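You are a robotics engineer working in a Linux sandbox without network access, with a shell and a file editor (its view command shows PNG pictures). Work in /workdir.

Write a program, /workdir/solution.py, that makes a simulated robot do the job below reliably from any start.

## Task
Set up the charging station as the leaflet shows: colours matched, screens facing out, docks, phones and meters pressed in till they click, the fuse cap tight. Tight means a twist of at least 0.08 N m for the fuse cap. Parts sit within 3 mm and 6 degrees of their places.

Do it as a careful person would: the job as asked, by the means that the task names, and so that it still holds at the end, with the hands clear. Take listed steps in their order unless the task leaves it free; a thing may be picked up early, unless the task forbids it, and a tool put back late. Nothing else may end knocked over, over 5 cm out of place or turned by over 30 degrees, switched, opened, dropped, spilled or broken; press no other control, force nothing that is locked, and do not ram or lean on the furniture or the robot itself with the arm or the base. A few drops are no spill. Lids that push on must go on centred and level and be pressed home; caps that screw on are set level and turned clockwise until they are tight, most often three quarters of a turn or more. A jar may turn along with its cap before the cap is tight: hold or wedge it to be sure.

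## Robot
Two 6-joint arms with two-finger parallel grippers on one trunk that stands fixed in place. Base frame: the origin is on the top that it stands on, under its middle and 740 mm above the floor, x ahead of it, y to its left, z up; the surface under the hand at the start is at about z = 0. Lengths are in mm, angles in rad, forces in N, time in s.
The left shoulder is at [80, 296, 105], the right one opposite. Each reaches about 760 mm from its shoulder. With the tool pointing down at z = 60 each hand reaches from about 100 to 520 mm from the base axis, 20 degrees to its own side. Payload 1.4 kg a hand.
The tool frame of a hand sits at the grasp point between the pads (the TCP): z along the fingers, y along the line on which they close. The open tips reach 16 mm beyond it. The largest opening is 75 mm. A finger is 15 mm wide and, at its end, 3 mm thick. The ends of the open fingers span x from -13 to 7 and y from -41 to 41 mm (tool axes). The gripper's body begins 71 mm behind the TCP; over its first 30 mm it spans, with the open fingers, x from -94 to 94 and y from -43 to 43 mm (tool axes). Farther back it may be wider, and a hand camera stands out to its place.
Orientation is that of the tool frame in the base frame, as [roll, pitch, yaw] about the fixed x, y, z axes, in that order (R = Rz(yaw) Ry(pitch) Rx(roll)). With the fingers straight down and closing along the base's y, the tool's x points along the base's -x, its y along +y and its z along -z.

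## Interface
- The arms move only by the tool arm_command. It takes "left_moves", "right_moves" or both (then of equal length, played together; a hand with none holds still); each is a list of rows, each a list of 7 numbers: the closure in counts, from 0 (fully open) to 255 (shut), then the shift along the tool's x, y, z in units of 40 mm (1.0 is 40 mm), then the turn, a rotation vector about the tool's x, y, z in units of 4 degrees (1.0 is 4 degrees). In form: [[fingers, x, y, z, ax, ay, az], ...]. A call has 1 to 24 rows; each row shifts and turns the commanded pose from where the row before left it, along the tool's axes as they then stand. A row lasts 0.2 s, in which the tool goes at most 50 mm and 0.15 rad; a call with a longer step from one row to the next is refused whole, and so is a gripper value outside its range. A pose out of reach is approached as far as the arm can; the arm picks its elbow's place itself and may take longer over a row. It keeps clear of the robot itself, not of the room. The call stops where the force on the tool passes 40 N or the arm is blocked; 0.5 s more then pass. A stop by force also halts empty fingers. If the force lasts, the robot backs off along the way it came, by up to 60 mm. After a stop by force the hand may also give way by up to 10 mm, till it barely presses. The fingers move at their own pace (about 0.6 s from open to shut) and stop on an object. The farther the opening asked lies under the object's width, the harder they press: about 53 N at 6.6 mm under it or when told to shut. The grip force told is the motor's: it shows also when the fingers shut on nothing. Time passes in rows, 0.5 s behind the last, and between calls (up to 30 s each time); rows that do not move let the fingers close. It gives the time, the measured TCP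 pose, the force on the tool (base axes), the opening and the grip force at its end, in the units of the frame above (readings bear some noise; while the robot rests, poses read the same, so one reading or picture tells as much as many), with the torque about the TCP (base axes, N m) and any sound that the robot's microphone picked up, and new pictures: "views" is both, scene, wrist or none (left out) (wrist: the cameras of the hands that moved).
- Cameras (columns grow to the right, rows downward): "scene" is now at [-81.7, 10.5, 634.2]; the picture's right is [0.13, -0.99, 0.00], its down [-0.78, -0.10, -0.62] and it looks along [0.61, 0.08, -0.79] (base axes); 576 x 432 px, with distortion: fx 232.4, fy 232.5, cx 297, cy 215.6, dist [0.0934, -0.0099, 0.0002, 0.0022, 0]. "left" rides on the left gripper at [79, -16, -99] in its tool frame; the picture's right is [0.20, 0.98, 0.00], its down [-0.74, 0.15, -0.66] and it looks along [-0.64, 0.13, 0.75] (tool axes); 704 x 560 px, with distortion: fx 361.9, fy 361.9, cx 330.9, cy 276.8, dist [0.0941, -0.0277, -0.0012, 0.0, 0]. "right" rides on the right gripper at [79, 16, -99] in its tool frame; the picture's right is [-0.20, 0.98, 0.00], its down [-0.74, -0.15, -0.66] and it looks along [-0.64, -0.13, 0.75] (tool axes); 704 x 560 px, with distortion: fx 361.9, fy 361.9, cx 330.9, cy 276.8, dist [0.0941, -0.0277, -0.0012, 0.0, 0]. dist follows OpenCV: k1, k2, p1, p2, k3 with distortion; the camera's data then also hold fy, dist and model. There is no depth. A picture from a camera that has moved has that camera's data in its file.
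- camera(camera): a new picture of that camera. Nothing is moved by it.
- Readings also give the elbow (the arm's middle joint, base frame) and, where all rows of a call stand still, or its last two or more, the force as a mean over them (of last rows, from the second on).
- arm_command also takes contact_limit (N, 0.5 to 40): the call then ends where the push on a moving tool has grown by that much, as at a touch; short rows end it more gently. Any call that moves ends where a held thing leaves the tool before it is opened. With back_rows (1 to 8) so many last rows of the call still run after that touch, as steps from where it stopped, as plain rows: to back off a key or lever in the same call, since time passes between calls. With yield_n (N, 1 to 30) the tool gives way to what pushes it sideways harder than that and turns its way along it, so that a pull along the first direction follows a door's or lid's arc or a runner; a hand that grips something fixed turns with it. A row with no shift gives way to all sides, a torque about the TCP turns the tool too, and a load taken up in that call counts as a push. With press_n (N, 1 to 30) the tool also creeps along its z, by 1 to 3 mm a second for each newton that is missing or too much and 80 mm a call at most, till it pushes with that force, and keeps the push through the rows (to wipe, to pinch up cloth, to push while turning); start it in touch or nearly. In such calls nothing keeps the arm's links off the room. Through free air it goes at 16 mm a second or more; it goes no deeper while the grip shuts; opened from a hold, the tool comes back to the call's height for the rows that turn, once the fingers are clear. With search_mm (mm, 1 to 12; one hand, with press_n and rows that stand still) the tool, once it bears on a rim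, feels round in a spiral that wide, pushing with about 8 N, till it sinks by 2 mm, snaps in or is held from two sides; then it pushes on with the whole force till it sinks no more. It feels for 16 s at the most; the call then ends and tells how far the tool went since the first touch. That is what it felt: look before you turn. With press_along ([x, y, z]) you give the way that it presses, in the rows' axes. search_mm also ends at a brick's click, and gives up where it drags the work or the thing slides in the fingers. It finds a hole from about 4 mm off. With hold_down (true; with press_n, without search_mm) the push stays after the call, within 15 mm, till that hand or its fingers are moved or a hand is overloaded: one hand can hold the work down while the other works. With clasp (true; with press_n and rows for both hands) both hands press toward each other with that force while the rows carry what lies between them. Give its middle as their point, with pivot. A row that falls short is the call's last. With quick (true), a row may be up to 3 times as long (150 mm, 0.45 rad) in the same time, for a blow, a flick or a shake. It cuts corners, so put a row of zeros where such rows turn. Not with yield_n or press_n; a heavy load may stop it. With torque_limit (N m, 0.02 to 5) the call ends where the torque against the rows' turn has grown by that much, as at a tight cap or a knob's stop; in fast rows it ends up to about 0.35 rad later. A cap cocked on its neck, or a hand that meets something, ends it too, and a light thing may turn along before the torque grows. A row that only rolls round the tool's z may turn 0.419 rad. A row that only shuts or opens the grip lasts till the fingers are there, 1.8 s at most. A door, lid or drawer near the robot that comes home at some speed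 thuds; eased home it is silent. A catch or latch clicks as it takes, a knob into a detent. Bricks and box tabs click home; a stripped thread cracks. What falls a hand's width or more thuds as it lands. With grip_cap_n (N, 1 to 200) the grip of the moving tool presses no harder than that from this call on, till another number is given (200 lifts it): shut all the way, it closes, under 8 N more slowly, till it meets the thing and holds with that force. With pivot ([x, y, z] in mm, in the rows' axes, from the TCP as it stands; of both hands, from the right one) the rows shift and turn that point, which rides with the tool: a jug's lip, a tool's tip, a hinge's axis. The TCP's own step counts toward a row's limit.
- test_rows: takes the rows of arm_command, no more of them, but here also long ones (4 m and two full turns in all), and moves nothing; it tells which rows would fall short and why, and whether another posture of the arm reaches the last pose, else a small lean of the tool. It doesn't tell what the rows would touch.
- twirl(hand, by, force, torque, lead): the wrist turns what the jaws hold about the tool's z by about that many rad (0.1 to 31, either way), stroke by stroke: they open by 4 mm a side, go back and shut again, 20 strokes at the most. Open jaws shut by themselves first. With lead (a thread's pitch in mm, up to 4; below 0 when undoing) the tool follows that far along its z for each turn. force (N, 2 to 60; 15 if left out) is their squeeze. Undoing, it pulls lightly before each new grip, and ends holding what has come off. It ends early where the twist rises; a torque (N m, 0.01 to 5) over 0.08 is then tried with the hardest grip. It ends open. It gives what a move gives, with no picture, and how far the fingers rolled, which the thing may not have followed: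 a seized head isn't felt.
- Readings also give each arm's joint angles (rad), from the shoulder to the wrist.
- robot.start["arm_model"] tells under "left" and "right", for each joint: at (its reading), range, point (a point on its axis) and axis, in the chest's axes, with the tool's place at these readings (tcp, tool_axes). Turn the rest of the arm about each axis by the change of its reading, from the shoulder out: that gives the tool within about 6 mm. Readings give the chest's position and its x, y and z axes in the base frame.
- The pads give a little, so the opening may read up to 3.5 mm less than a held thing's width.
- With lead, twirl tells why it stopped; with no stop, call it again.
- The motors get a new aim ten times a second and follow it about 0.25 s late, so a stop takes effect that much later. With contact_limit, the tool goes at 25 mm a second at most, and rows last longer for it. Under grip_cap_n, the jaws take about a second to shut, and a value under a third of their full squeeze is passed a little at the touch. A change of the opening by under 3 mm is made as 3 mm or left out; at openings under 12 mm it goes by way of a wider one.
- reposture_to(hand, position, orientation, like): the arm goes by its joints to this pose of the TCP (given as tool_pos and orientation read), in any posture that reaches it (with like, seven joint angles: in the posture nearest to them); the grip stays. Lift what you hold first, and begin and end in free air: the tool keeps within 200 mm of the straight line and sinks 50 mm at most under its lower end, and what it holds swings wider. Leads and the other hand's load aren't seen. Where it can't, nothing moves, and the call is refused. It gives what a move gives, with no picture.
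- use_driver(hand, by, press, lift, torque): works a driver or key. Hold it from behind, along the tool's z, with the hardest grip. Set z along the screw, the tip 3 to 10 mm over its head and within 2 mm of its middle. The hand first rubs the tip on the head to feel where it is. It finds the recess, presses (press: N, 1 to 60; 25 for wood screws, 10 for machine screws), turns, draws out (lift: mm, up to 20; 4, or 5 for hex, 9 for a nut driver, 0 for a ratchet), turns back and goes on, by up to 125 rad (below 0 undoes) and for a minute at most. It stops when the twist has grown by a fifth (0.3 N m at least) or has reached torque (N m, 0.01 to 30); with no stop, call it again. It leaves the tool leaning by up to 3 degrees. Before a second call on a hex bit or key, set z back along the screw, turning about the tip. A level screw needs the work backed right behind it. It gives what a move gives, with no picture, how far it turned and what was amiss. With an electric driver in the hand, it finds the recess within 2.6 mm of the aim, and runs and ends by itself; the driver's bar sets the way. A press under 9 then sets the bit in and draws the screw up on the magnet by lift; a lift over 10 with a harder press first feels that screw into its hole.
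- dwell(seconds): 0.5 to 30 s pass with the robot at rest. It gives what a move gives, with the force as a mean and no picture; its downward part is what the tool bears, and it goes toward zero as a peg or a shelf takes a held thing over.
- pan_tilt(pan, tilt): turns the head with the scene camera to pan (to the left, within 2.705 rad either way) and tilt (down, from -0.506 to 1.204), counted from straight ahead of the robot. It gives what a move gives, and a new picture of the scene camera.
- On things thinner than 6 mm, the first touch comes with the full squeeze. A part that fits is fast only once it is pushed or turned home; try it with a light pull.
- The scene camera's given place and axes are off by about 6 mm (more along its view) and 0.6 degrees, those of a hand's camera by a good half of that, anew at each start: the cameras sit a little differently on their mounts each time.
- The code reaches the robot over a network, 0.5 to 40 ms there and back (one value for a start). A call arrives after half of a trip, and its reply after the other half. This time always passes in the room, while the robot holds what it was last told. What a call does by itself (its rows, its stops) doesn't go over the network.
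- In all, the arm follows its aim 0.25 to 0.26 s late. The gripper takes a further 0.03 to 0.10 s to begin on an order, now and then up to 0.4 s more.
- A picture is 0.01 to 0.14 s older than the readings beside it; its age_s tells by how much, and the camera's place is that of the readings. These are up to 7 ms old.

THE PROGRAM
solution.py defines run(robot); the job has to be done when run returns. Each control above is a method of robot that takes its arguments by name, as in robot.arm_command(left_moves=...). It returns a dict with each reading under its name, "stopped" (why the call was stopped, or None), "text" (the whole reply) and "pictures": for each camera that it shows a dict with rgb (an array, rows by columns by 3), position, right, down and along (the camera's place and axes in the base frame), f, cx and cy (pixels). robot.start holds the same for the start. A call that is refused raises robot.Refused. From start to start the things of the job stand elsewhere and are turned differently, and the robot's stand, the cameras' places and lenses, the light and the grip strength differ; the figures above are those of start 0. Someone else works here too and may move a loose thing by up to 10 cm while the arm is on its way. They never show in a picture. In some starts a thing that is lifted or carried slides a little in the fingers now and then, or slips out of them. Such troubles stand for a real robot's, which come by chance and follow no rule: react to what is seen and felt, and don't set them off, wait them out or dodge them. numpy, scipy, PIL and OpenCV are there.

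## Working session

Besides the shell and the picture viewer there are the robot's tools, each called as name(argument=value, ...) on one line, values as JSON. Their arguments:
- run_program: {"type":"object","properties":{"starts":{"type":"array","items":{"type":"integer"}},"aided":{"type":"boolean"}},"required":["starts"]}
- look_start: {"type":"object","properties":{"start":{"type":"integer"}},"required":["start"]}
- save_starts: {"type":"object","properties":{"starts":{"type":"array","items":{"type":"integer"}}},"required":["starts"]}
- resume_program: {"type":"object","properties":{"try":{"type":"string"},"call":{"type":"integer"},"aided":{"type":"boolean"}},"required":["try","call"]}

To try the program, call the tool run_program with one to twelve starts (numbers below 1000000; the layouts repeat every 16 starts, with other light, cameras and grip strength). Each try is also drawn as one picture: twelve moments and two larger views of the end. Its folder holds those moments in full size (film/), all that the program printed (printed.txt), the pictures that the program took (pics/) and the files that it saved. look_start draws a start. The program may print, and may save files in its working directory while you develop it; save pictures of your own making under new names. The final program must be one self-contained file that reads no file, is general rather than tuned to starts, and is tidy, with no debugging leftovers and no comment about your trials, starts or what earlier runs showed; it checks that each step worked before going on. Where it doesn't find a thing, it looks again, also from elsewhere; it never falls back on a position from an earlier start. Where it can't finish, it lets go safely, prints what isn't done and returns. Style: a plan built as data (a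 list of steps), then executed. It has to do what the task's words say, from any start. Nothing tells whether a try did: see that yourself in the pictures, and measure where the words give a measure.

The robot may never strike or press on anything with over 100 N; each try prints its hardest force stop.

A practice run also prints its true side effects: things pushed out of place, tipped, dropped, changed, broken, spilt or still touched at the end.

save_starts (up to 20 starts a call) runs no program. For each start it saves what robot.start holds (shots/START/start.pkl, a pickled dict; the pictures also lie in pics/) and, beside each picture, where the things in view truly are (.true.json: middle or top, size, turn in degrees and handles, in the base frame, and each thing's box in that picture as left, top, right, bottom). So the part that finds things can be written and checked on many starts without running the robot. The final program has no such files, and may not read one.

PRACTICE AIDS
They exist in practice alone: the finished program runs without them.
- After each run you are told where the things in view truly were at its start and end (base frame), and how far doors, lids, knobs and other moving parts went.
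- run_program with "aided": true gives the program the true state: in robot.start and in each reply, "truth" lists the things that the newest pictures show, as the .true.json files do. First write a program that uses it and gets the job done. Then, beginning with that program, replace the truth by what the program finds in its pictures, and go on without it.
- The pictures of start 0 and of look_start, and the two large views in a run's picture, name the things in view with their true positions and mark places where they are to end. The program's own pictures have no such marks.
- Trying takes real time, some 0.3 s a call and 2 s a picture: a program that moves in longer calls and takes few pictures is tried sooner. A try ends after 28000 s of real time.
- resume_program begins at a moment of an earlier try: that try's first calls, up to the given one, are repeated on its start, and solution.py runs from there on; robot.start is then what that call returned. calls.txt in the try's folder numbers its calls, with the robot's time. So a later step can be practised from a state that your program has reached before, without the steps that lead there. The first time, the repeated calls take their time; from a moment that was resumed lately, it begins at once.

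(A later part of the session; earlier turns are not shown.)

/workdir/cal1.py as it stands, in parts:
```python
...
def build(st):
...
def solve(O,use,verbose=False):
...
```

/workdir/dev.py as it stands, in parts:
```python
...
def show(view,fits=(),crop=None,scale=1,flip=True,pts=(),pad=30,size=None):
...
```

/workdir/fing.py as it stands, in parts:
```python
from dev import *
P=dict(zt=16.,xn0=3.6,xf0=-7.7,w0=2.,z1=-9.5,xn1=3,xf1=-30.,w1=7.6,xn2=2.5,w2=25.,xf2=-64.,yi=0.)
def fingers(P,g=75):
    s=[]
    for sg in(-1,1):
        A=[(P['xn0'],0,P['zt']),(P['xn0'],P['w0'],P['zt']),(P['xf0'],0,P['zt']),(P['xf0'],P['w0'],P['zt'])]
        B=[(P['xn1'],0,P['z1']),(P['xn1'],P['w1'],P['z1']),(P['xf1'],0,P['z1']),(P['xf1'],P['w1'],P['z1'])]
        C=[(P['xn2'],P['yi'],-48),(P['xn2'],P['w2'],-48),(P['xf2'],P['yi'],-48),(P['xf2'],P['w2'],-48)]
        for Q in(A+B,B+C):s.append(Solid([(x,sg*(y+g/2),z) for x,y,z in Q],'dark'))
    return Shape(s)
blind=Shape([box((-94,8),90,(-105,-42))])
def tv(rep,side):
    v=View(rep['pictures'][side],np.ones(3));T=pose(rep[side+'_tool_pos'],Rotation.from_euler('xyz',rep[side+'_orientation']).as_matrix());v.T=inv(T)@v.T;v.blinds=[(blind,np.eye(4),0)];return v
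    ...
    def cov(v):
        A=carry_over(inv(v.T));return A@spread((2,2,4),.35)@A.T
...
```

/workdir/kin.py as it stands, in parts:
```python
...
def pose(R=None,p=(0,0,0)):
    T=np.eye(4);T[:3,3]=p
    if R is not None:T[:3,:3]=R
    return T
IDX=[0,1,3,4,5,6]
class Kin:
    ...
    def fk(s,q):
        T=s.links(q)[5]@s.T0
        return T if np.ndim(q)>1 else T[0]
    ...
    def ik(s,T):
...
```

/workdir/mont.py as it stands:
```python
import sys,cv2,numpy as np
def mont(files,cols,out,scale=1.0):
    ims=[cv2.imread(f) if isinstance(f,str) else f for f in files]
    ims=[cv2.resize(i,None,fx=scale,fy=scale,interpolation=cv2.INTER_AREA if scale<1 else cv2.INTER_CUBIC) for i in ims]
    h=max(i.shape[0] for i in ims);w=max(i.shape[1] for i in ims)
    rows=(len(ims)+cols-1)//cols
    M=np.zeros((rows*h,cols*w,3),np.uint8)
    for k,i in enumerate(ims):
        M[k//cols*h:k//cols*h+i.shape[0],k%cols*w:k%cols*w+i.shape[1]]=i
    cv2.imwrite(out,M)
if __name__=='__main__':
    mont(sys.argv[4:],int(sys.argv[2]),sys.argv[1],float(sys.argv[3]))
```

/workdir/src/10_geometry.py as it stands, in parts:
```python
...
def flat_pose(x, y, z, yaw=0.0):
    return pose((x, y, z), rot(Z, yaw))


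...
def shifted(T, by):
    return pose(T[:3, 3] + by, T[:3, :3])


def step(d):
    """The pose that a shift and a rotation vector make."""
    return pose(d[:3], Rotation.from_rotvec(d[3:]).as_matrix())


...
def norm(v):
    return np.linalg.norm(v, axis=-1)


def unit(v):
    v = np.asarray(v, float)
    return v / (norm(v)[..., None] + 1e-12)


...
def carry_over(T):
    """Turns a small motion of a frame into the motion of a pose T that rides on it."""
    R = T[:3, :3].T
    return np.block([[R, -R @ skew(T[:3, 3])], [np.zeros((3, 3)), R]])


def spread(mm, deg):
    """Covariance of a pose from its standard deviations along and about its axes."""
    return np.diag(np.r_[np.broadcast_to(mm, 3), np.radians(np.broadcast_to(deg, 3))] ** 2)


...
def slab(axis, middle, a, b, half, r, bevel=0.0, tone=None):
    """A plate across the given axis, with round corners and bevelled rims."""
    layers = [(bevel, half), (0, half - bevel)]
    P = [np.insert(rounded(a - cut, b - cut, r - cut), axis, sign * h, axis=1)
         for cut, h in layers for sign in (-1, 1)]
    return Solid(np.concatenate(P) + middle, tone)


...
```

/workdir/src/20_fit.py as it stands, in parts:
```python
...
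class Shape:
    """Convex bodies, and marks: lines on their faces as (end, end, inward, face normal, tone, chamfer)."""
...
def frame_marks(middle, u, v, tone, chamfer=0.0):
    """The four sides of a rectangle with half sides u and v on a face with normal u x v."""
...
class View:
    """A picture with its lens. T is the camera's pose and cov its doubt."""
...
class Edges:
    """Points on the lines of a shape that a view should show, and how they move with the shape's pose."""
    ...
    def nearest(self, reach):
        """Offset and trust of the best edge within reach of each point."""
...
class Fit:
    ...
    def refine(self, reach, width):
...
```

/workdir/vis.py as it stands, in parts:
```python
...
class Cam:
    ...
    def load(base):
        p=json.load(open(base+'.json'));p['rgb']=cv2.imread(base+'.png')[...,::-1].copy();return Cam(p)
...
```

View /workdir/v/a.png

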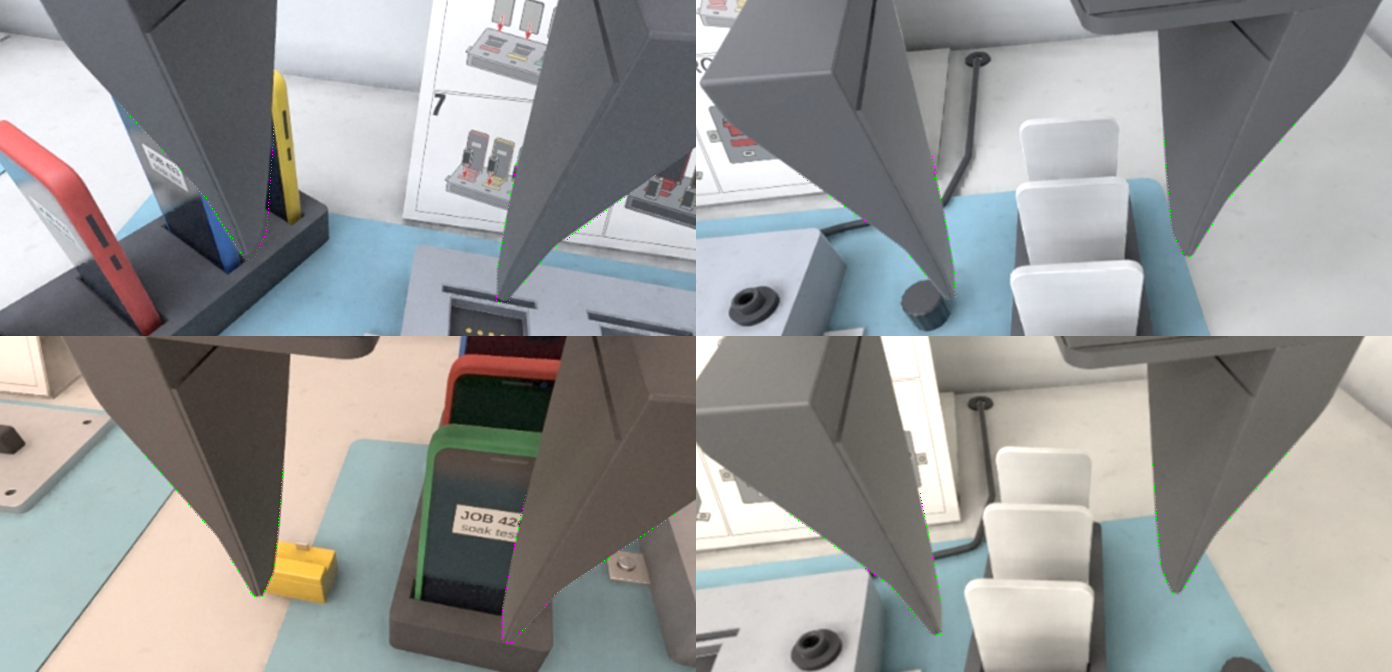

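```bash
cd /workdir && python - <<'E'
s=open('fing.py').read()
s=s.replace("P=dict(zt=16.,xn0=3.6,xf0=-7.7,w0=2.,z1=-9.5,xn1=3,xf1=-30.,w1=7.6,xn2=2.5,w2=25.,xf2=-64.,yi=0.)","P=dict(zt=16.,xn0=3.2,xf0=-8.5,w0=2.7,z1=-9.1,xn1=3,xf1=-29.,w1=7.4,xn2=2.5,w2=24.5,xf2=-55.,yi=0.,y0=1.2)")
s=s.replace("sg*(y+g/2)","sg*(y+g/2+P['y0'])").replace("w2 xf2'","w2 y0'")
s+='''
    for st in (0,5,2):
        L=pickle.load(open(f'runs/004_start{st}/log.pkl','rb'))
        for e in L:
            if e['tag']=='fing' and e['rep'][e['side']+'_finger_gap']>30:
                v=tv(e['rep'],e['side']);g=e['rep'][e['side']+'_finger_gap'];f=Fit(v,fingers(P,g),np.eye(4),cov(v));d=gap(v.T,inv(f.T)@v.T);print(st,e['side'],g,d[:3],d[3:]*57.3,'%.2f'%f.support)
'''
open('fing.py','w').write(s)
E
python fing.py
```

```text
med|res| 0.187 support 0.81 zt=17.95(0.57) xn0=3.69(0.09) xf0=-8.35(0.15) w0=2.85(0.03) z1=-7.11(0.48) xf1=-28.40(0.24) w1=7.66(0.08) w2=24.94(0.22) y0=1.43(0.25)
med|res| 0.197 support 0.81 zt=17.93(0.51) xn0=3.68(0.09) xf0=-8.38(0.15) w0=2.87(0.03) z1=-6.96(0.44) xf1=-28.28(0.24) w1=7.61(0.08) w2=24.87(0.20) y0=1.47(0.24)
[0.63 0.89 0.71 0.91 0.54 0.91 0.88 0.92 0.6  0.72 0.8  0.93 0.66 0.83 0.76 0.97 0.66 0.95 0.64 0.92 0.96 0.82 0.52 0.96 0.78 0.97 0.73 0.92 0.99 0.97 0.59 0.94]
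[-0.57 -0.2  -0.64 -0.09  0.17  0.04] [ 1.17  0.06  0.9  -0.13 -0.15 -0.07] [2.08 2.08 3.63 0.2  0.25 0.27]
[[-0.89 -1.52 -0.02 -0.58  0.53  0.45]
 [ 2.19  0.21 -5.96  0.06  0.09  0.16]
 [-3.37 -2.91  0.71 -0.32  0.12  0.29]
 [ 3.1   2.04  7.42 -0.01 -0.2  -0.18]
 [-0.02  2.21  1.74 -0.17  0.16 -0.39]
 [ 2.08  3.8  -0.62 -0.12 -0.37 -0.24]]
[0.11 0.1  0.24 0.   0.   0.  ]
0 left 75.0 [-1.45 -1.36  3.3 ] [-0.21  0.41  0.11] 0.94
0 left 56.0 [-0.83 -1.61  1.81] [-0.26  0.3   0.2 ] 0.91
0 left 37.0 [-0.49 -2.09 -1.16] [-0.53  0.17  0.32] 0.79
0 right 75.0 [ 1.79 -0.42 -5.87] [0.13 0.07 0.11] 0.95
0 right 56.0 [ 1.62 -0.54 -7.48] [-0.07  0.2   0.15] 0.94
0 right 37.0 [  1.83  -1.08 -10.7 ] [-0.38  0.11  0.13] 0.91
5 left 75.0 [-3.16 -2.38  1.11] [-0.1   0.16  0.47] 0.87
5 left 55.9 [-3.18 -2.59 -0.13] [-0.29  0.13  0.51] 0.86
5 left 37.0 [-3.29 -2.92 -3.07] [-0.49  0.15  0.41] 0.89
5 right 75.0 [2.34 1.85 7.28] [-0.03 -0.19 -0.23] 0.91
5 right 55.9 [2.71 1.71 6.07] [-0.18 -0.17 -0.32] 0.92
5 right 37.0 [2.42 0.74 2.85] [-0.67 -0.18 -0.32] 0.85
2 left 75.1 [ 1.42  4.04 -4.04] [-0.09  0.42  0.12] 0.90
2 left 55.9 [ 1.65  3.6  -5.15] [-0.29  0.32  0.2 ] 0.88
2 left 37.0 [ 1.32  3.36 -8.46] [-0.44  0.31  0.34] 0.83
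2 right 75.1 [ 1.74  3.91 -1.38] [-0.14 -0.34 -0.28] 0.95
2 right 55.9 [ 1.35  3.66 -2.66] [-0.3  -0.21 -0.35] 0.93
2 right 37.0 [ 1.31  3.59 -6.25] [-0.56 -0.31 -0.33] 0.88
```

```bash
cd /workdir && python - <<'E'
s=open('fing.py').read()
import re
s=re.sub(r"P=dict\(zt.*\n","P=dict(zt=13.1,zf=13.5,xn0=6.2,xf0=-5.8,w0=2.7,z1=-12.6,xn1=6,xf1=-26.,w1=7.4,xn2=5.5,w2=23.,xf2=-52.,yi=0.,y0=0)\n",s)
s=s.replace("(P['xf0'],0,P['zt']),(P['xf0'],P['w0'],P['zt'])","(P['xf0'],0,P['zf']),(P['xf0'],P['w0'],P['zf'])")
s=s.replace("'zt xn0 xf0 w0 z1 xf1 w1 w2 y0'","'zt zf xn0 xf0 w0 z1 xn1 xf1 w1 w2 xf2'").replace('(-105,-42)','(-105,-44)')
open('fing.py','w').write(s)
E
python fing.py
```

```text
med|res| 0.165 support 0.81 zt=14.55(0.21) zf=14.74(0.21) xn0=5.29(0.20) xf0=-6.53(0.22) w0=2.70(0.03) z1=-10.88(0.21) xn1=5.21(0.17) xf1=-26.37(0.20) w1=7.17(0.07) w2=22.23(0.16) xf2=-49.61(0.86)
med|res| 0.178 support 0.81 zt=14.66(0.19) zf=14.86(0.20) xn0=5.23(0.20) xf0=-6.52(0.22) w0=2.72(0.03) z1=-10.19(0.19) xn1=4.97(0.17) xf1=-26.01(0.20) w1=7.17(0.07) w2=22.21(0.16) xf2=-49.66(0.79)
[0.62 0.88 0.7  0.93 0.58 0.92 0.89 0.9  0.59 0.75 0.82 0.91 0.65 0.85 0.76 0.98 0.67 0.95 0.65 0.9  0.95 0.84 0.52 0.93 0.78 0.96 0.74 0.91 1.   0.98 0.58 0.92]
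[ 0.07  0.44  1.36 -0.05  0.1  -0.05] [ 0.35  0.44  3.29 -0.16  0.02  0.05] [1.81 2.01 3.57 0.2  0.21 0.25]
[[-0.45 -1.17  2.87 -0.53  0.47  0.24]
 [ 1.58  0.6  -3.25  0.04  0.17  0.32]
 [-2.77 -2.18  3.18 -0.22  0.06  0.13]
 [ 2.21  2.1   9.46 -0.14 -0.01 -0.07]
 [ 1.96  4.46 -2.4  -0.12  0.17  0.03]
 [ 1.1   3.8   1.81 -0.21 -0.16 -0.14]]
[0.11 0.09 0.24 0.   0.   0.  ]
0 left 75.0 [-0.71 -0.96  4.96] [-0.19  0.27  0.02] 0.95
0 left 56.0 [-0.09 -0.95  5.24] [-0.04  0.16  0.12] 0.92
0 left 37.0 [ 0.23 -1.15  5.63] [-0.03  0.02  0.23] 0.86
0 right 75.0 [ 0.96 -0.17 -3.81] [0.12 0.22 0.2 ] 0.96
0 right 56.0 [ 0.77 -0.1  -3.56] [0.07 0.36 0.24] 0.95
0 right 37.0 [ 0.89 -0.39 -3.  ] [0.07 0.3  0.19] 0.93
5 left 75.0 [-2.44 -1.97  2.9 ] [-0.09  0.06  0.37] 0.87
5 left 55.9 [-2.47 -1.99  3.35] [-0.16  0.02  0.36] 0.86
5 left 37.0 [-2.35 -2.1   3.76] [-0.12 -0.02  0.31] 0.91
5 right 75.0 [1.63 1.68 8.8 ] [-0.2  -0.08 -0.11] 0.92
5 right 55.9 [1.83 1.72 9.34] [-0.14  0.01 -0.24] 0.91
5 right 37.0 [1.51 1.12 9.59] [-0.22 -0.01 -0.23] 0.87
2 left 75.1 [ 2.    4.09 -2.04] [-0.14  0.32  0.04] 0.90
2 left 55.9 [ 2.23  3.76 -1.38] [-0.21  0.19  0.12] 0.88
2 left 37.0 [ 2.03  3.74 -0.97] [-0.05  0.11  0.32] 0.82
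2 right 75.1 [0.95 3.82 0.47] [-0.23 -0.2  -0.19] 0.93
2 right 55.9 [0.65 3.64 1.02] [-0.24 -0.1  -0.2 ] 0.92
2 right 37.0 [0.22 3.66 0.98] [-0.21 -0.06 -0.3 ] 0.89
```

```bash
cd /workdir && python - <<'E'
s=open('fing.py').read()
import re
s=re.sub(r"P=dict\(zt.*\n","P=dict(zt=13.6,zf=13.7,xn0=6.2,xf0=-5.6,w0=2.7,z1=-11.3,xn1=6,xf1=-25.,w1=7.1,xn2=5.8,w2=21.8,xf2=-49.,yi=0.,y0=0)\n",s)
s=s.replace("'zt zf xn0 xf0 w0 z1 xn1 xf1 w1 w2 xf2'","'zf xf0 w0 z1 xn1 xf1 w1 w2 xf2'")
open('fing.py','w').write(s)
E
python fing.py | head -8
cat > t.py <<'E'
from dev import *
L=pickle.load(open('runs/005_start0/log.pkl','rb'))
def im(i):
    e=L[i];return np.ascontiguousarray(e['rep']['pictures'][e['side']]['rgb'][::-1,::-1,::-1])
mont([im(i)[130:560,50:650] for i in (18,19,21,23,26,27,28,30,31)],3,'v/a.png',1.1)
for t in L[0]['rep']['truth']:print(t)
E
python t.py
```

```text
med|res| 0.181 support 0.81 zf=13.88(0.11) xf0=-5.49(0.10) w0=2.70(0.03) z1=-10.53(0.08) xn1=5.50(0.08) xf1=-24.78(0.08) w1=7.35(0.06) w2=22.42(0.07) xf2=-48.82(0.70)
med|res| 0.178 support 0.80 zf=13.90(0.11) xf0=-5.44(0.10) w0=2.71(0.03) z1=-10.16(0.08) xn1=5.34(0.08) xf1=-24.55(0.08) w1=7.39(0.06) w2=22.43(0.07) xf2=-49.06(0.66)
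[0.61 0.89 0.71 0.92 0.53 0.9  0.87 0.9  0.6  0.74 0.81 0.91 0.65 0.83 0.75 0.96 0.64 0.94 0.65 0.9  0.96 0.83 0.51 0.92 0.77 0.96 0.72 0.91 0.99 0.96 0.58 0.93]
[ 0.05  0.16 -0.11 -0.1   0.18 -0.  ] [ 0.45  0.35  1.58 -0.16 -0.11 -0.03] [1.85 1.98 3.46 0.2  0.25 0.26]
[[-0.56 -1.23  1.07 -0.54  0.61  0.32]
 [ 1.57  0.45 -4.95  0.02  0.1   0.22]
 [-2.8  -2.47  1.49 -0.32  0.16  0.22]
 [ 2.37  2.1   7.81 -0.1  -0.17 -0.15]
{'name': 'back rest', 'centre': [362.0, -293.0, 51.0], 'size': [50.0, 4.0, 85.0], 'yaw': -93.0, 'tilt': 0, 'foot_top_z': [8.0, 93.0]}
{'name': 'back rest', 'centre': [406.0, -296.0, 51.0], 'size': [50.0, 4.0, 85.0], 'yaw': -93.0, 'tilt': 0, 'foot_top_z': [8.0, 93.0]}
{'name': 'back rest', 'centre': [450.0, -298.0, 51.0], 'size': [50.0, 4.0, 85.0], 'yaw': -93.0, 'tilt': 0, 'foot_top_z': [8.0, 93.0]}
{'name': 'back rest', 'centre': [493.0, -300.0, 51.0], 'size': [50.0, 4.0, 85.0], 'yaw': -93.0, 'tilt': 0, 'foot_top_z': [8.0, 93.0]}
{'name': 'red dock', 'centre': [384.0, -199.0, 15.0], 'size': [40.0, 28.0, 26.0], 'yaw': -26.0, 'tilt': 0, 'foot_top_z': [2.0, 29.0]}
{'name': 'red phone', 'centre': [417.0, 358.0, 70.0], 'size': [58.0, 10.0, 124.0], 'yaw': -116.0, 'tilt': 0, 'foot_top_z': [8.0, 132.0]}
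{'name': 'plug-in meter', 'centre': [265.0, 40.0, 41.0], 'size': [24.0, 12.0, 62.0], 'yaw': -94.0, 'tilt': 0, 'foot_top_z': [10.0, 72.0]}
{'name': 'yellow dock', 'centre': [280.0, 263.0, 15.0], 'size': [40.0, 28.0, 26.0], 'yaw': 63.0, 'tilt': 0, 'foot_top_z': [2.0, 29.0]}
{'name': 'yellow phone', 'centre': [511.0, 312.0, 70.0], 'size': [58.0, 10.0, 124.0], 'yaw': -116.0, 'tilt': 0, 'foot_top_z': [8.0, 132.0]}
{'name': 'plug-in meter', 'centre': [261.0, -8.0, 41.0], 'size': [24.0, 12.0, 62.0], 'yaw': -94.0, 'tilt': 0, 'foot_top_z': [10.0, 72.0]}
{'name': 'green dock', 'centre': [298.0, 149.0, 15.0], 'size': [40.0, 28.0, 26.0], 'yaw': -87.0, 'tilt': 0, 'foot_top_z': [2.0, 29.0]}
{'name': 'green phone', 'centre': [371.0, 381.0, 70.0], 'size': [58.0, 10.0, 124.0], 'yaw': -116.0, 'tilt': 0, 'foot_top_z': [8.0, 132.0]}
{'name': 'plug-in meter', 'centre': [258.0, -56.0, 41.0], 'size': [24.0, 12.0, 62.0], 'yaw': -94.0, 'tilt': 0, 'foot_top_z': [10.0, 72.0]}
{'name': 'blue dock', 'centre': [200.0, 181.0, 14.0], 'size': [40.0, 28.0, 26.0], 'yaw': 139.0, 'tilt': 3, 'foot_top_z': [0.0, 29.0]}
{'name': 'blue phone', 'centre': [464.0, 335.0, 70.0], 'size': [58.0, 10.0, 124.0], 'yaw': -116.0, 'tilt': 0, 'foot_top_z': [8.0, 132.0]}
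{'name': 'plug-in meter', 'centre': [254.0, -104.0, 41.0], 'size': [24.0, 12.0, 62.0], 'yaw': -94.0, 'tilt': 0, 'foot_top_z': [10.0, 72.0]}
```

View /workdir/v/a.png

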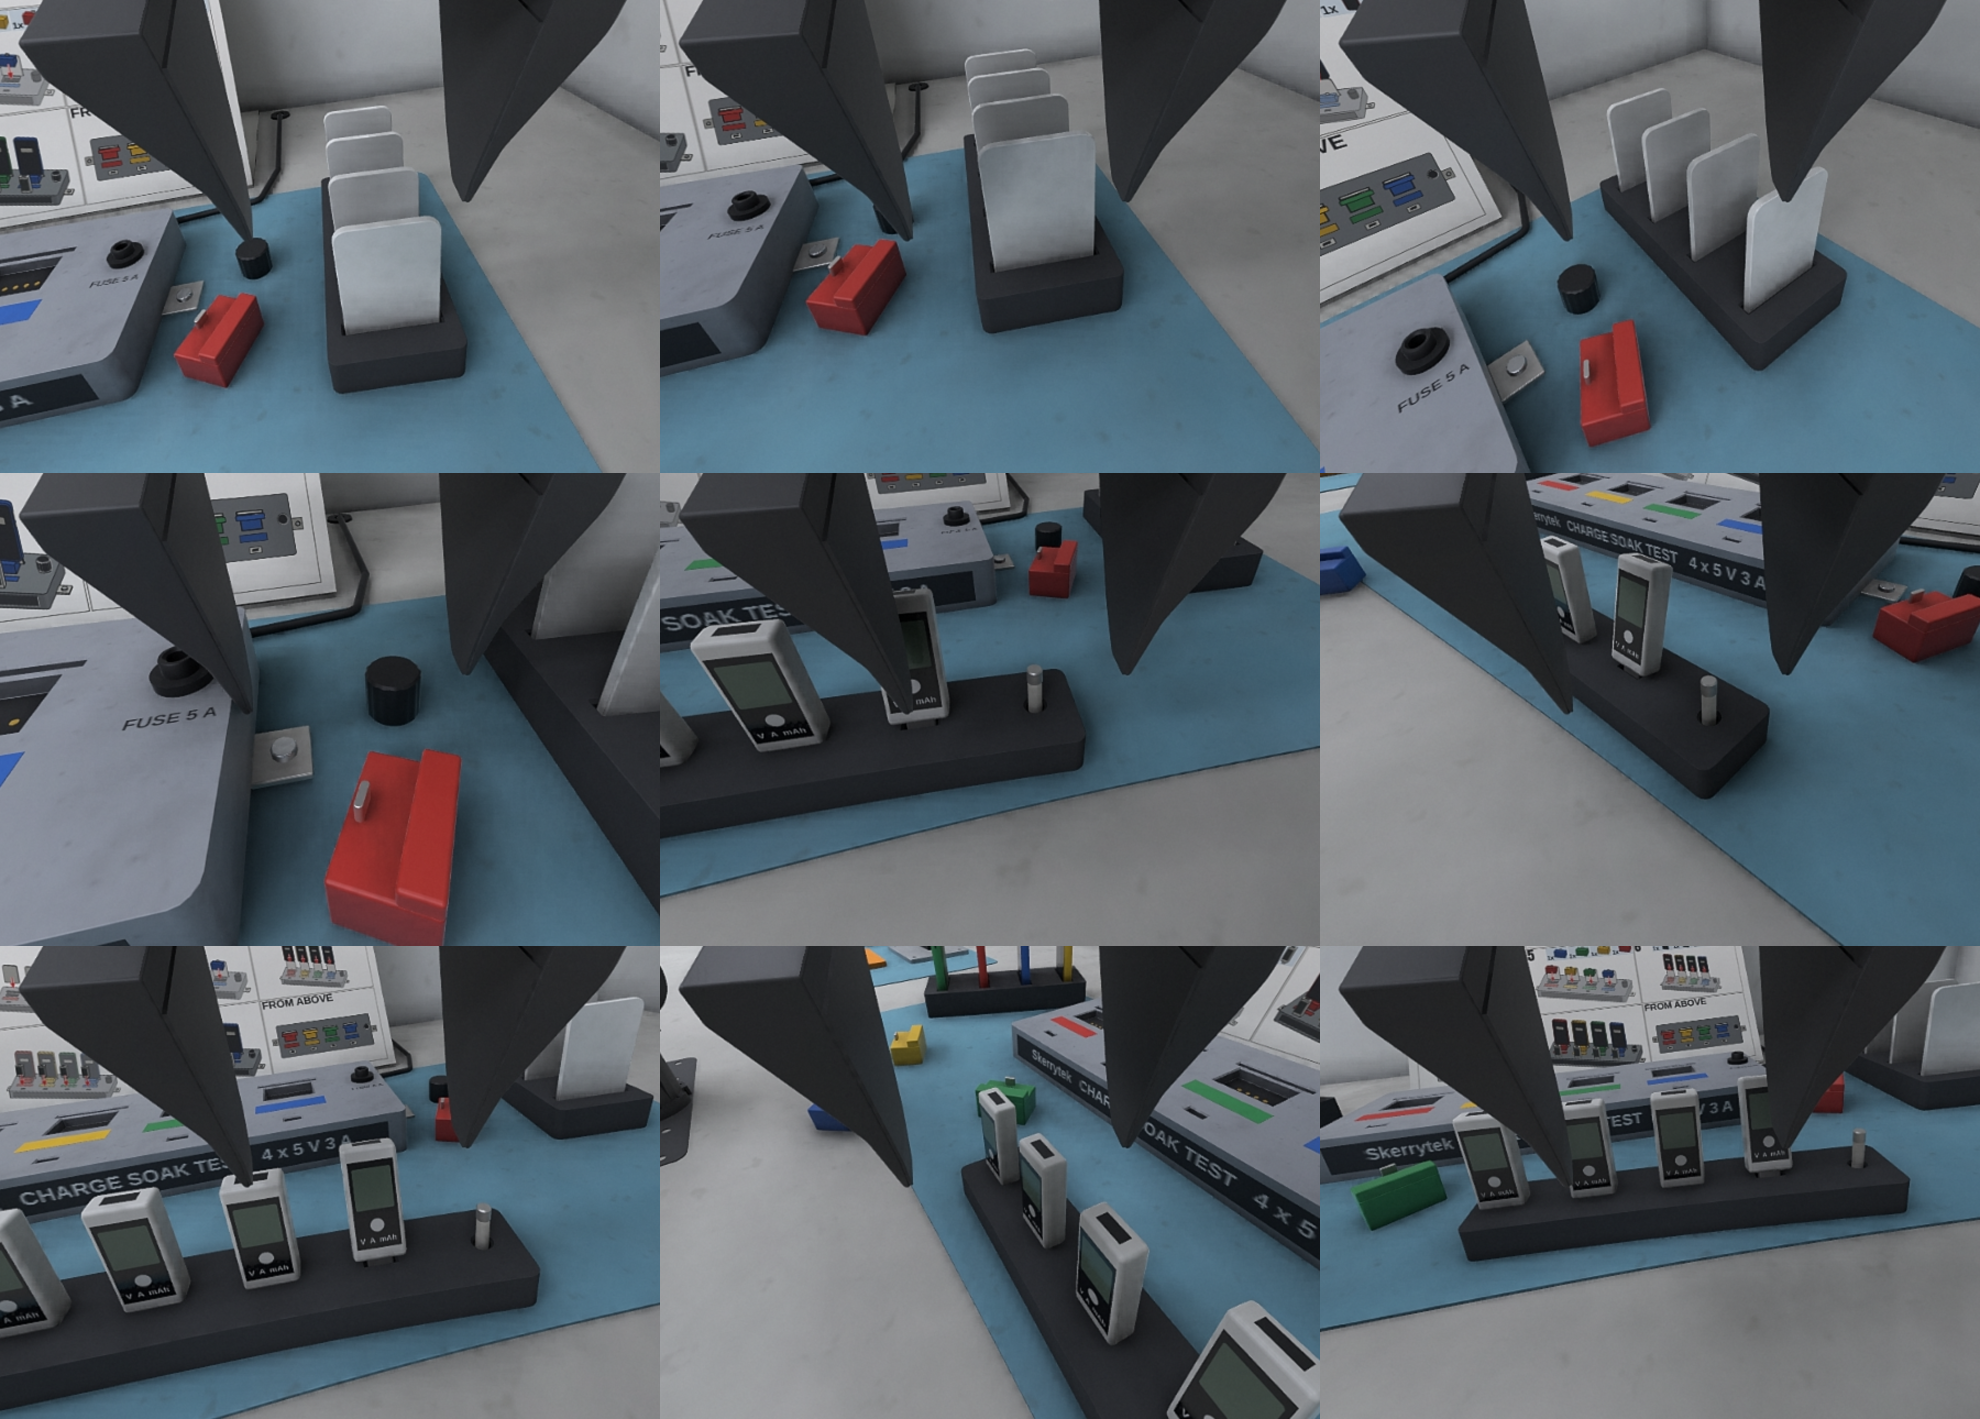

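```bash
cd /workdir && cat > parts.py <<'E'
from dev import *
from kin import Kin,IDX
import fing
FP=dict(zt=13.6,zf=13.9,xn0=6.2,xf0=-5.45,w0=2.7,z1=-10.2,xn1=5.35,xf1=-24.55,w1=7.4,xn2=5.8,w2=22.4,xf2=-49.,yi=0.,y0=0)
OFF={'right':np.array([-44.4,-4.3,-8,-5,-30.2,-139.4])/1000,'left':np.array([41.7,2.3,-20,-70.8,9.4,1.7])/1000}
MO={'left':[-.56,-1.1,3.2,-.003,.005,.001],'right':[1.3,0,-5,.002,.003,.003]}
L=pickle.load(open('runs/005_start0/log.pkl','rb'))
K={s:Kin(L[0]['rep'],s) for s in OFF}
def view(i):
    e=L[i];s=e['side'];r=e['rep'];v=View(r['pictures'][s],{'left':np.array([1.02,1,.97]),'right':np.array([1.02,1,.98])}[s])
    T=pose(r[s+'_tool_pos'],Rotation.from_euler('xyz',r[s+'_orientation']).as_matrix());M=inv(T)@v.T
    v.tool=K[s].fk(K[s].ik(T)[0]+OFF[s]);v.T=v.tool@M@step(MO[s]);v.blinds=[(fing.fingers(FP,r[s+'_finger_gap'])+fing.blind,v.tool,2)];v.i=i;v.truth=r['truth'];return v
def tpose(t):return flat_pose(*t['centre'][:2],t['foot_top_z'][0],np.radians(t['yaw']+90))
def cov(v,T,s=1):
    A=carry_over(inv(v.T)@T);return (A@spread(4,1.5)@A.T+spread(2,2))*s*s
def dock(P,c):
    return Shape([box(14,20,(0,P['h']),c,P['b']),box((-14,P['xl']),20,(P['h']-2,P['hl']),c,P['b'])],
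       [(np.array([P['xp']+sx*P['tp'],-P['wp']+.7,z]),np.array([P['xp']+sx*P['tp'],P['wp']-.7,z]),np.array([0,0,sz*1.]),np.array([sx*1.,0,0]),c,0) for sx in(-1,1) for z,sz in[(P['h'],-1)]])+Shape([slab(2,(P['xp'],0,(P['h']+P['hp'])/2),P['tp'],P['wp'],(P['hp']-P['h'])/2,1.,0,'not '+c)])
def phone(P,c):
    m=frame_marks((-P['t'],0,62+P['so']),(0,0,P['sh']),(0,P['sw'],0),'not '+c)
    m=[(a+unit(b-a)*6,b-unit(b-a)*6,*r) for a,b,*r in m]
    return Shape([slab(0,(0,0,62),P['w'],P['hh'],P['t'],P['r'],P['b'],c)],m+frame_marks((-P['t'],P['ly'],P['lz']),(0,0,P['lh']),(0,P['lw'],0),'light'))
def rest(P,c=None):return Shape([slab(0,(0,0,42.5),P['w'],42.5,P['t'],P['r'],P['b'],'any')])
def meter(P,c=None):
    return Shape([slab(0,(0,0,37),P['w'],25,P['t'],P['r'],P['b'],'light')],frame_marks((-P['t'],0,P['fz']),(0,0,P['fh']),(0,P['fw'],0),'dark')+frame_marks((0,0,62),(P['ut'],0,0),(0,P['uw'],0),'dark')+frame_marks((-P['t'],0,P['sz']),(0,0,P['sh']),(0,P['sw'],0),'light'))
def rack(P,c=None):return Shape([slab(2,(P['ox'],P['oy'],P['h']/2),P['a'],P['bb'],P['h']/2,P['r'],P['b'],'dark')])
for c in('red','yellow','green','blue'):TONES['not '+c]=tuple(-np.array(TONES[c]))
def things(v,name):return [t for t in v.truth if name in t['name']]
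def run(build,P,keys,F,n=5,out='v/a.png',k=12,cols=4,size=(480,400)):
    from copy import copy
    for rnd in range(2):
        for f in F:f.shape=build(P,f.c)
        _tune(build,P,keys,F,n)
    mont([show(f.view,[f],True,size=size,pad=12) for f in F[:k]],cols,out)
def _tune(build,P,keys,fits,rounds=4,reach=(5,4,3,2,2,2,2,2),pri=2.):
    for it in range(rounds):
        H=np.eye(len(keys))/pri**2;g=np.zeros(len(keys));rs=[];cache={}
        for f in fits:
            if f.c not in cache:cache[f.c]=build(P,f.c),[build({**P,k:P[k]+.05},f.c) for k in keys]
            sh,alt=cache[f.c]
            f.shape=sh;f.refine(reach[it],reach[it]/3);e=Edges(f.view,sh,f.T,f.others,2.5)
            if e.count<10:continue
            off,tr=e.nearest(reach[it]);w=tr*e.weight**2/(1+(off/(reach[it]/3))**2)**2/.09;D=[]
            for s2 in alt:
                e2=Edges(f.view,s2,f.T,f.others,2.5);dd,ii=cKDTree(np.c_[e2.uv,30*e2.normal]).query(np.c_[e.uv,30*e.normal])
                D.append(np.where(dd<2.5,((e2.uv[ii]-e.uv)*e.normal).sum(1),0)/.05)
            D=np.clip(np.array(D).T,-8,8);C=np.linalg.inv(e.J.T@(w[:,None]*e.J)+f.prior);B=D.T@(w[:,None]*e.J)
            H+=D.T@(w[:,None]*D)-B@C@B.T;g+=D.T@(w*off)-B@C@(e.J.T@(w*off)-f.prior@gap(f.guess,f.T));rs.append(off[tr>.3])
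        d=np.clip(np.linalg.solve(H,g),-1,1)
        for k,x in zip(keys,d):P[k]=float(P[k]+x)
        if 'b' in P:P['b']=max(P['b'],.1)
    sd=np.sqrt(np.diag(np.linalg.inv(H)))
    print('med|res| %.3f'%np.median(abs(np.concatenate(rs))),'support %.2f'%np.mean([f.support for f in fits]),' '.join(f'{k}={P[k]:.2f}({s:.2f})' for k,s in zip(keys,sd)))
E
cat > t.py <<'E'
from parts import *
P=dict(h=20.,b=.8,xl=-4.,hl=26.,xp=8.,tp=1.25,wp=4.2,hp=26.5);F=[]
for i in (8,9,10,11,13,14,15,18,19,21,22,23):
    v=view(i)
    for t in things(v,'dock'):
        T=tpose(t)
        if norm(T[:3,3]-v.T[:3,3])>260:continue
        c=t['name'].split()[0];f=Fit(v,dock(P,c),T,cov(v,T));f.c=c
        if f.count>80 and f.seen>.6:F.append(f);print(i,c,f.count,'%.2f'%f.support,gap(T,f.T)[:3],end='|')
F=[f for f in F if f.support>.4]
print();run(dock,P,list(P),F)
E
python t.py
```

```text
8 yellow 151 0.70 [-23.92  -0.32   2.6 ]|9 yellow 177 1.00 [-25.02  -1.26   2.19]|10 yellow 161 0.17 [-9.1   5.13 -9.49]|11 yellow 175 0.82 [-24.02  -2.53   2.13]|13 green 126 0.87 [  5.51 -20.74   1.52]|14 blue 160 0.81 [-6.75 20.34  3.34]|15 yellow 107 0.82 [-23.6    1.     3.98]|15 blue 160 0.78 [-5.81 20.34  3.25]|19 red 96 0.89 [-10.27 -15.6    2.16]|21 red 135 0.91 [-10.44 -14.7    1.79]|23 red 196 0.77 [ -9.19 -14.57   3.53]|
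med|res| 0.111 support 0.94 h=20.22(0.07) b=0.97(0.04) xl=-3.19(0.05) hl=26.21(0.08) xp=9.55(0.05) tp=1.64(0.05) wp=3.99(0.03) hp=26.09(0.10)
med|res| 0.107 support 0.96 h=20.17(0.07) b=0.94(0.05) xl=-3.19(0.05) hl=26.22(0.08) xp=10.02(0.04) tp=1.26(0.02) wp=4.00(0.03) hp=26.52(0.09)
```

View /workdir/v/a.png

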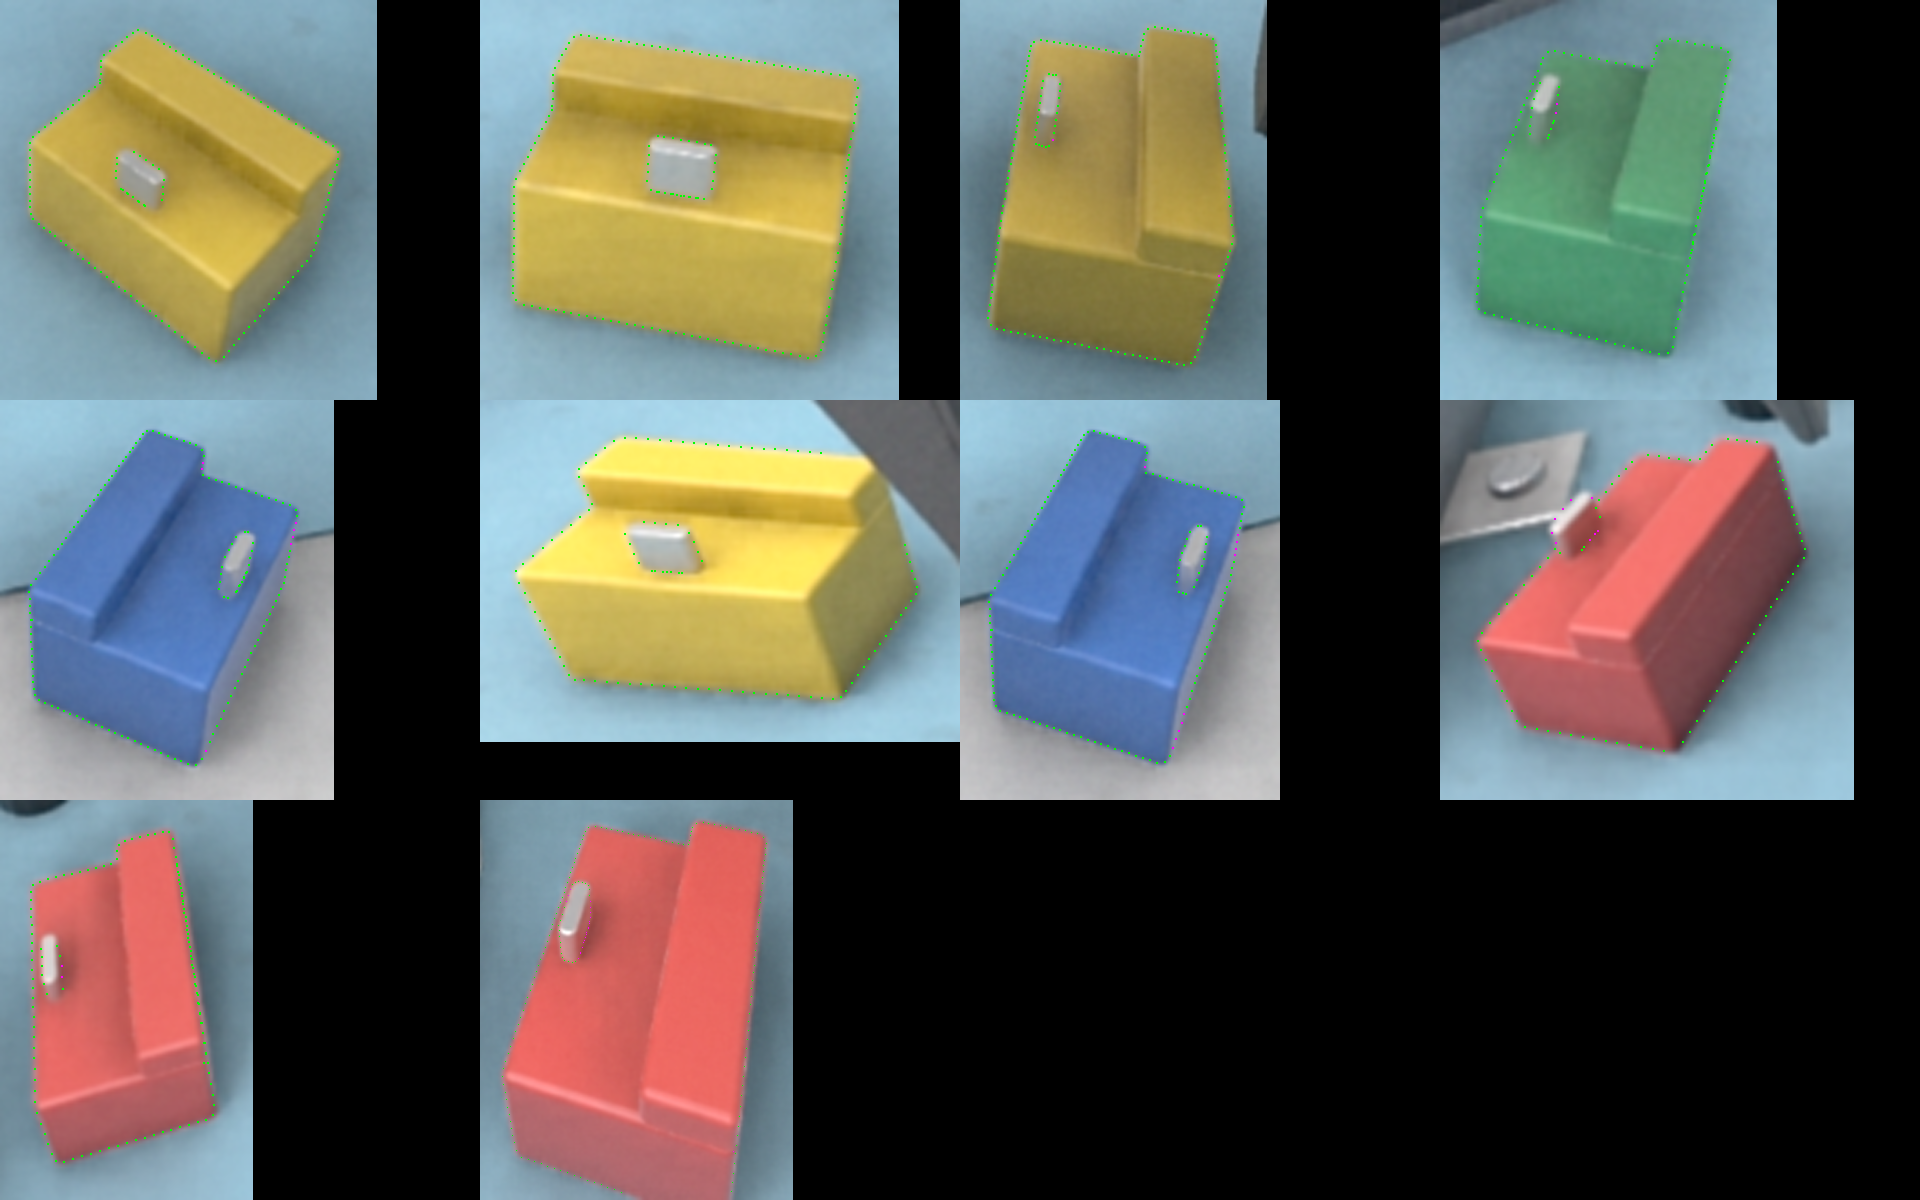

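```bash
cd /workdir && cat > t.py <<'E'
from parts import *
P=dict(w=29.,hh=62.,t=5.,r=7.,b=1.2,so=0.,sh=59.,sw=26.,ly=0.,lz=88.,lh=9.,lw=17.);F=[]
RK=Shape([box((-22,178),38,(-8,24))])
for i in (3,4,5,6,7):
    v=view(i);ph=things(v,'phone');allp={t['name'].split()[0]:shifted(tpose(t),(20,-5,2)) for t in L[0]['rep']['truth'] if 'phone' in t['name']}
    D=np.eye(4)
    for c in ('green','red','blue','yellow'):
        T=D@allp[c];others=[(phone(P,o),D@allp[o],2) for o in allp if o!=c]+[(RK,D@allp['green'],1)]
        f=Fit(v,phone(P,c),T,cov(v,T,1.5 if c=='green' else .4),others);f.c=c
        if c=='green':
            D=f.T@inv(T);others=[(phone(P,o),D@allp[o],1) for o in allp if o!=c]+[(RK,D@allp['green'],1)];f=Fit(v,phone(P,c),f.T,cov(v,T,.5),others);f.c=c
        if f.count>100:F.append(f);print(i,c,f.count,'%.2f'%f.support,gap(T,f.T)[:3],end='|')
F=[f for f in F if f.support>.3]
print();run(phone,P,'t r b so sh sw ly lz lh lw'.split(),F,size=(400,500),cols=5,k=10)
E
python t.py
```

```text
3 green 293 0.73 [ 5.1  -4.44  0.21]|4 green 337 0.72 [ 4.79 -4.43 -0.46]|5 green 249 0.78 [ 9.96 -1.3  -2.16]|6 green 245 0.74 [  2.98 -11.73   2.93]|6 red 188 0.76 [-1.59  2.38  1.11]|
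med|res| 0.139 support 0.94 t=5.05(0.11) r=8.44(0.20) b=1.17(0.25) so=-0.50(1.42) sh=58.50(1.42) sw=25.72(0.07) ly=0.17(0.05) lz=85.66(0.12) lh=8.22(0.05) lw=15.27(0.05)
med|res| 0.147 support 0.93 t=4.96(0.11) r=8.38(0.20) b=0.95(0.24) so=-0.49(1.42) sh=58.50(1.42) sw=25.75(0.07) ly=0.18(0.05) lz=85.63(0.12) lh=8.23(0.05) lw=15.29(0.05)
```

View /workdir/v/a.png

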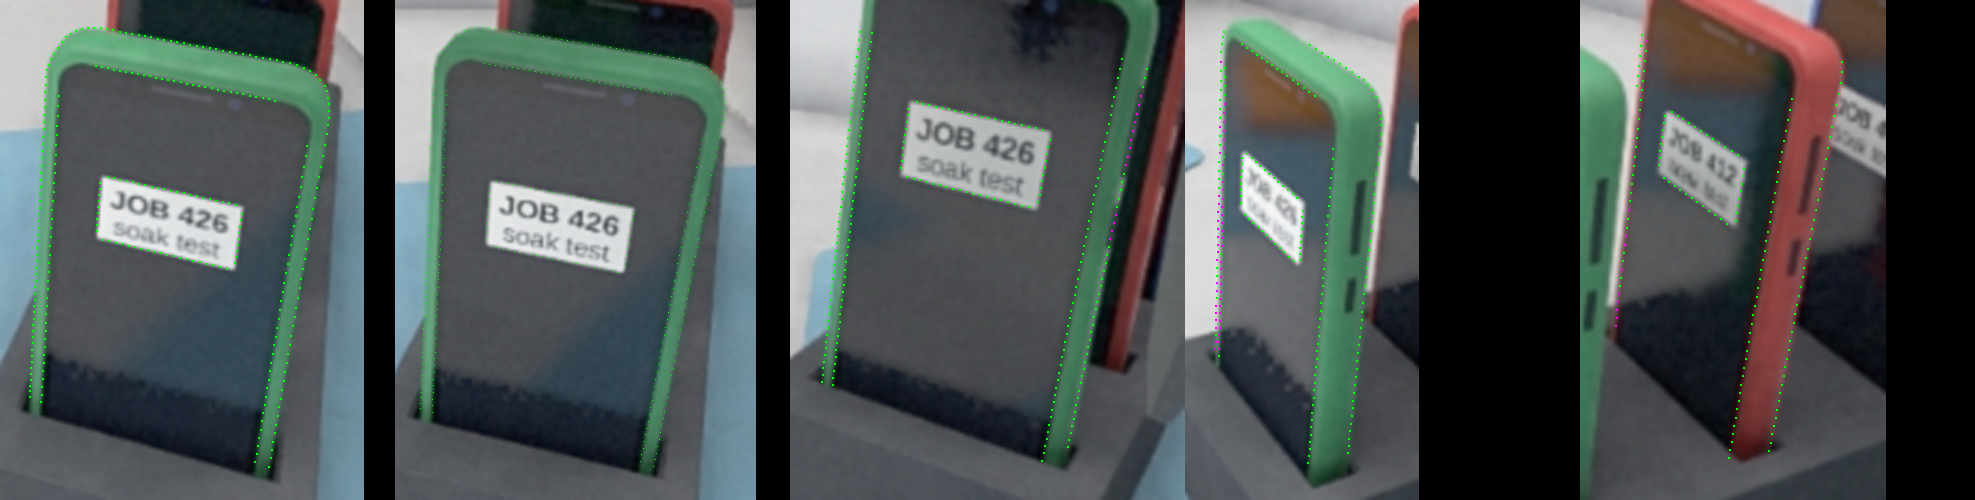

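```bash
cd /workdir && cat > t.py <<'E'
from parts import *
P=dict(w=25.,t=2.,r=6.,b=.6);F=[]
RK=Shape([box((-22,155),35,(-8,18))])
allp=[shifted(tpose(t),(9,-15,2)) for t in L[0]['rep']['truth'] if 'rest' in t['name']]
for i in (18,19,20,21):
    v=view(i);D=np.eye(4)
    for k in (0,0,1,2,3):
        T=D@allp[k];others=[(rest(P),D@allp[o],.5) for o in range(k)]+[(RK,D@allp[0],1)]
        f=Fit(v,rest(P),T,cov(v,T,1 if D[0,3]==0 else .3),others);f.c=None
        if D[0,3]==0:D=f.T@inv(T);v.D=D;continue
        if f.count>60:F.append(f);print(i,k,f.count,'%.2f'%f.support,gap(T,f.T)[:3],end='|')
F=[f for f in F if f.support>.5]
print();run(rest,P,'t r b'.split(),F,size=(300,330),cols=6,k=6,out='v/a1.png')
R=dict(ox=66.,oy=0.,a=88.,bb=35.,h=26.,r=6.,b=1.);G=[]
for v in {f.view for f in F}:
    T=shifted(v.D@allp[0],(0,0,-6));f=Fit(v,rack(R),T,spread(.7,.5),[(rest(P),v.D@p,1) for p in allp],search=False);f.c=None;G.append(f)
run(rack,R,list(R),G,n=6,size=(450,330),out='v/a2.png');run(rack,R,list(R),G,n=6,size=(450,330),out='v/a2.png')
P=dict(w=12.,t=6.,r=3.,b=1.,fz=37.,fh=22.,fw=10.,ut=2.5,uw=6.5,sz=46.,sh=9.,sw=8.);F=[]
allp=[shifted(tpose(t),(5,-12,2)) for t in L[0]['rep']['truth'] if 'meter' in t['name']]
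for i in (25,26,27,28,29,30,31):
    v=view(i)
    for k in range(3 if i>25 else 4):
        T=allp[k];f=Fit(v,meter(P),T,cov(v,T,1.3));f.c=None
        if f.count>130 and f.seen>.7:F.append(f);print(i,k,f.count,'%.2f'%f.support,gap(T,f.T)[:3],end='|')
F=[f for f in F if f.support>.4]
print();run(meter,P,'r b fz fh fw ut uw sz sh sw'.split(),F,size=(300,330),cols=6,k=6,out='v/a3.png')
mont(['v/a1.png','v/a2.png','v/a3.png'],1,'v/a.png')
E
python t.py
```

```text
18 0 101 1.00 [-0.11  0.01  0.02]|18 1 65 0.97 [-0.01  0.59  0.9 ]|19 0 112 0.94 [-0.12 -0.    0.01]|20 0 94 1.00 [-0.28  0.14  0.08]|21 0 71 1.00 [-0.15  0.2   0.14]|21 1 77 0.91 [0.11 0.23 0.38]|21 2 63 0.90 [-1.21  0.26 -1.35]|
med|res| 0.073 support 0.96 t=1.40(0.47) r=6.50(0.16) b=0.10(0.49)
med|res| 0.073 support 0.96 t=1.39(0.47) r=6.49(0.16) b=0.10(0.49)
med|res| 0.075 support 0.99 ox=66.17(0.75) oy=-0.44(0.39) a=84.33(0.47) bb=34.54(0.12) h=26.91(0.93) r=4.71(0.19) b=1.81(0.49)
med|res| 0.077 support 0.99 ox=66.12(0.76) oy=-0.42(0.39) a=84.30(0.48) bb=34.53(0.12) h=26.98(0.93) r=4.70(0.19) b=1.84(0.49)
med|res| 0.077 support 0.99 ox=66.12(0.76) oy=-0.42(0.39) a=84.29(0.48) bb=34.53(0.12) h=26.98(0.93) r=4.70(0.19) b=1.84(0.49)
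med|res| 0.076 support 0.99 ox=66.12(0.76) oy=-0.42(0.39) a=84.29(0.48) bb=34.53(0.12) h=26.98(0.93) r=4.70(0.19) b=1.84(0.49)
25 1 212 0.63 [9.33 1.59 2.52]|25 2 226 0.62 [7.91 2.68 1.04]|25 3 227 0.70 [6.65 2.92 1.13]|26 2 276 0.59 [11.69  4.7   1.34]|28 0 201 0.59 [8.99 1.91 5.35]|28 1 245 0.61 [12.45  5.57  3.32]|28 2 236 0.55 [9.01 4.72 2.63]|29 1 220 0.67 [5.35 1.75 6.87]|29 2 248 0.62 [4.45 4.44 4.71]|30 0 199 0.54 [8.09 2.86 6.25]|30 1 230 0.55 [7.12 3.8  6.15]|30 2 257 0.66 [5.57 5.11 4.3 ]|31 0 175 0.66 [14.94  8.08  4.46]|31 2 239 0.72 [8.28 6.5  5.23]|
med|res| 0.133 support 0.88 r=2.07(0.08) b=1.30(0.04) fz=36.60(0.04) fh=19.12(0.03) fw=9.67(0.03) ut=2.35(0.03) uw=6.19(0.03) sz=43.64(0.04) sh=9.23(0.03) sw=8.34(0.03)
med|res| 0.119 support 0.89 r=2.14(0.08) b=1.30(0.04) fz=36.69(0.04) fh=19.01(0.03) fw=9.65(0.03) ut=2.36(0.03) uw=6.19(0.03) sz=43.68(0.04) sh=9.20(0.02) sw=8.32(0.03)
```

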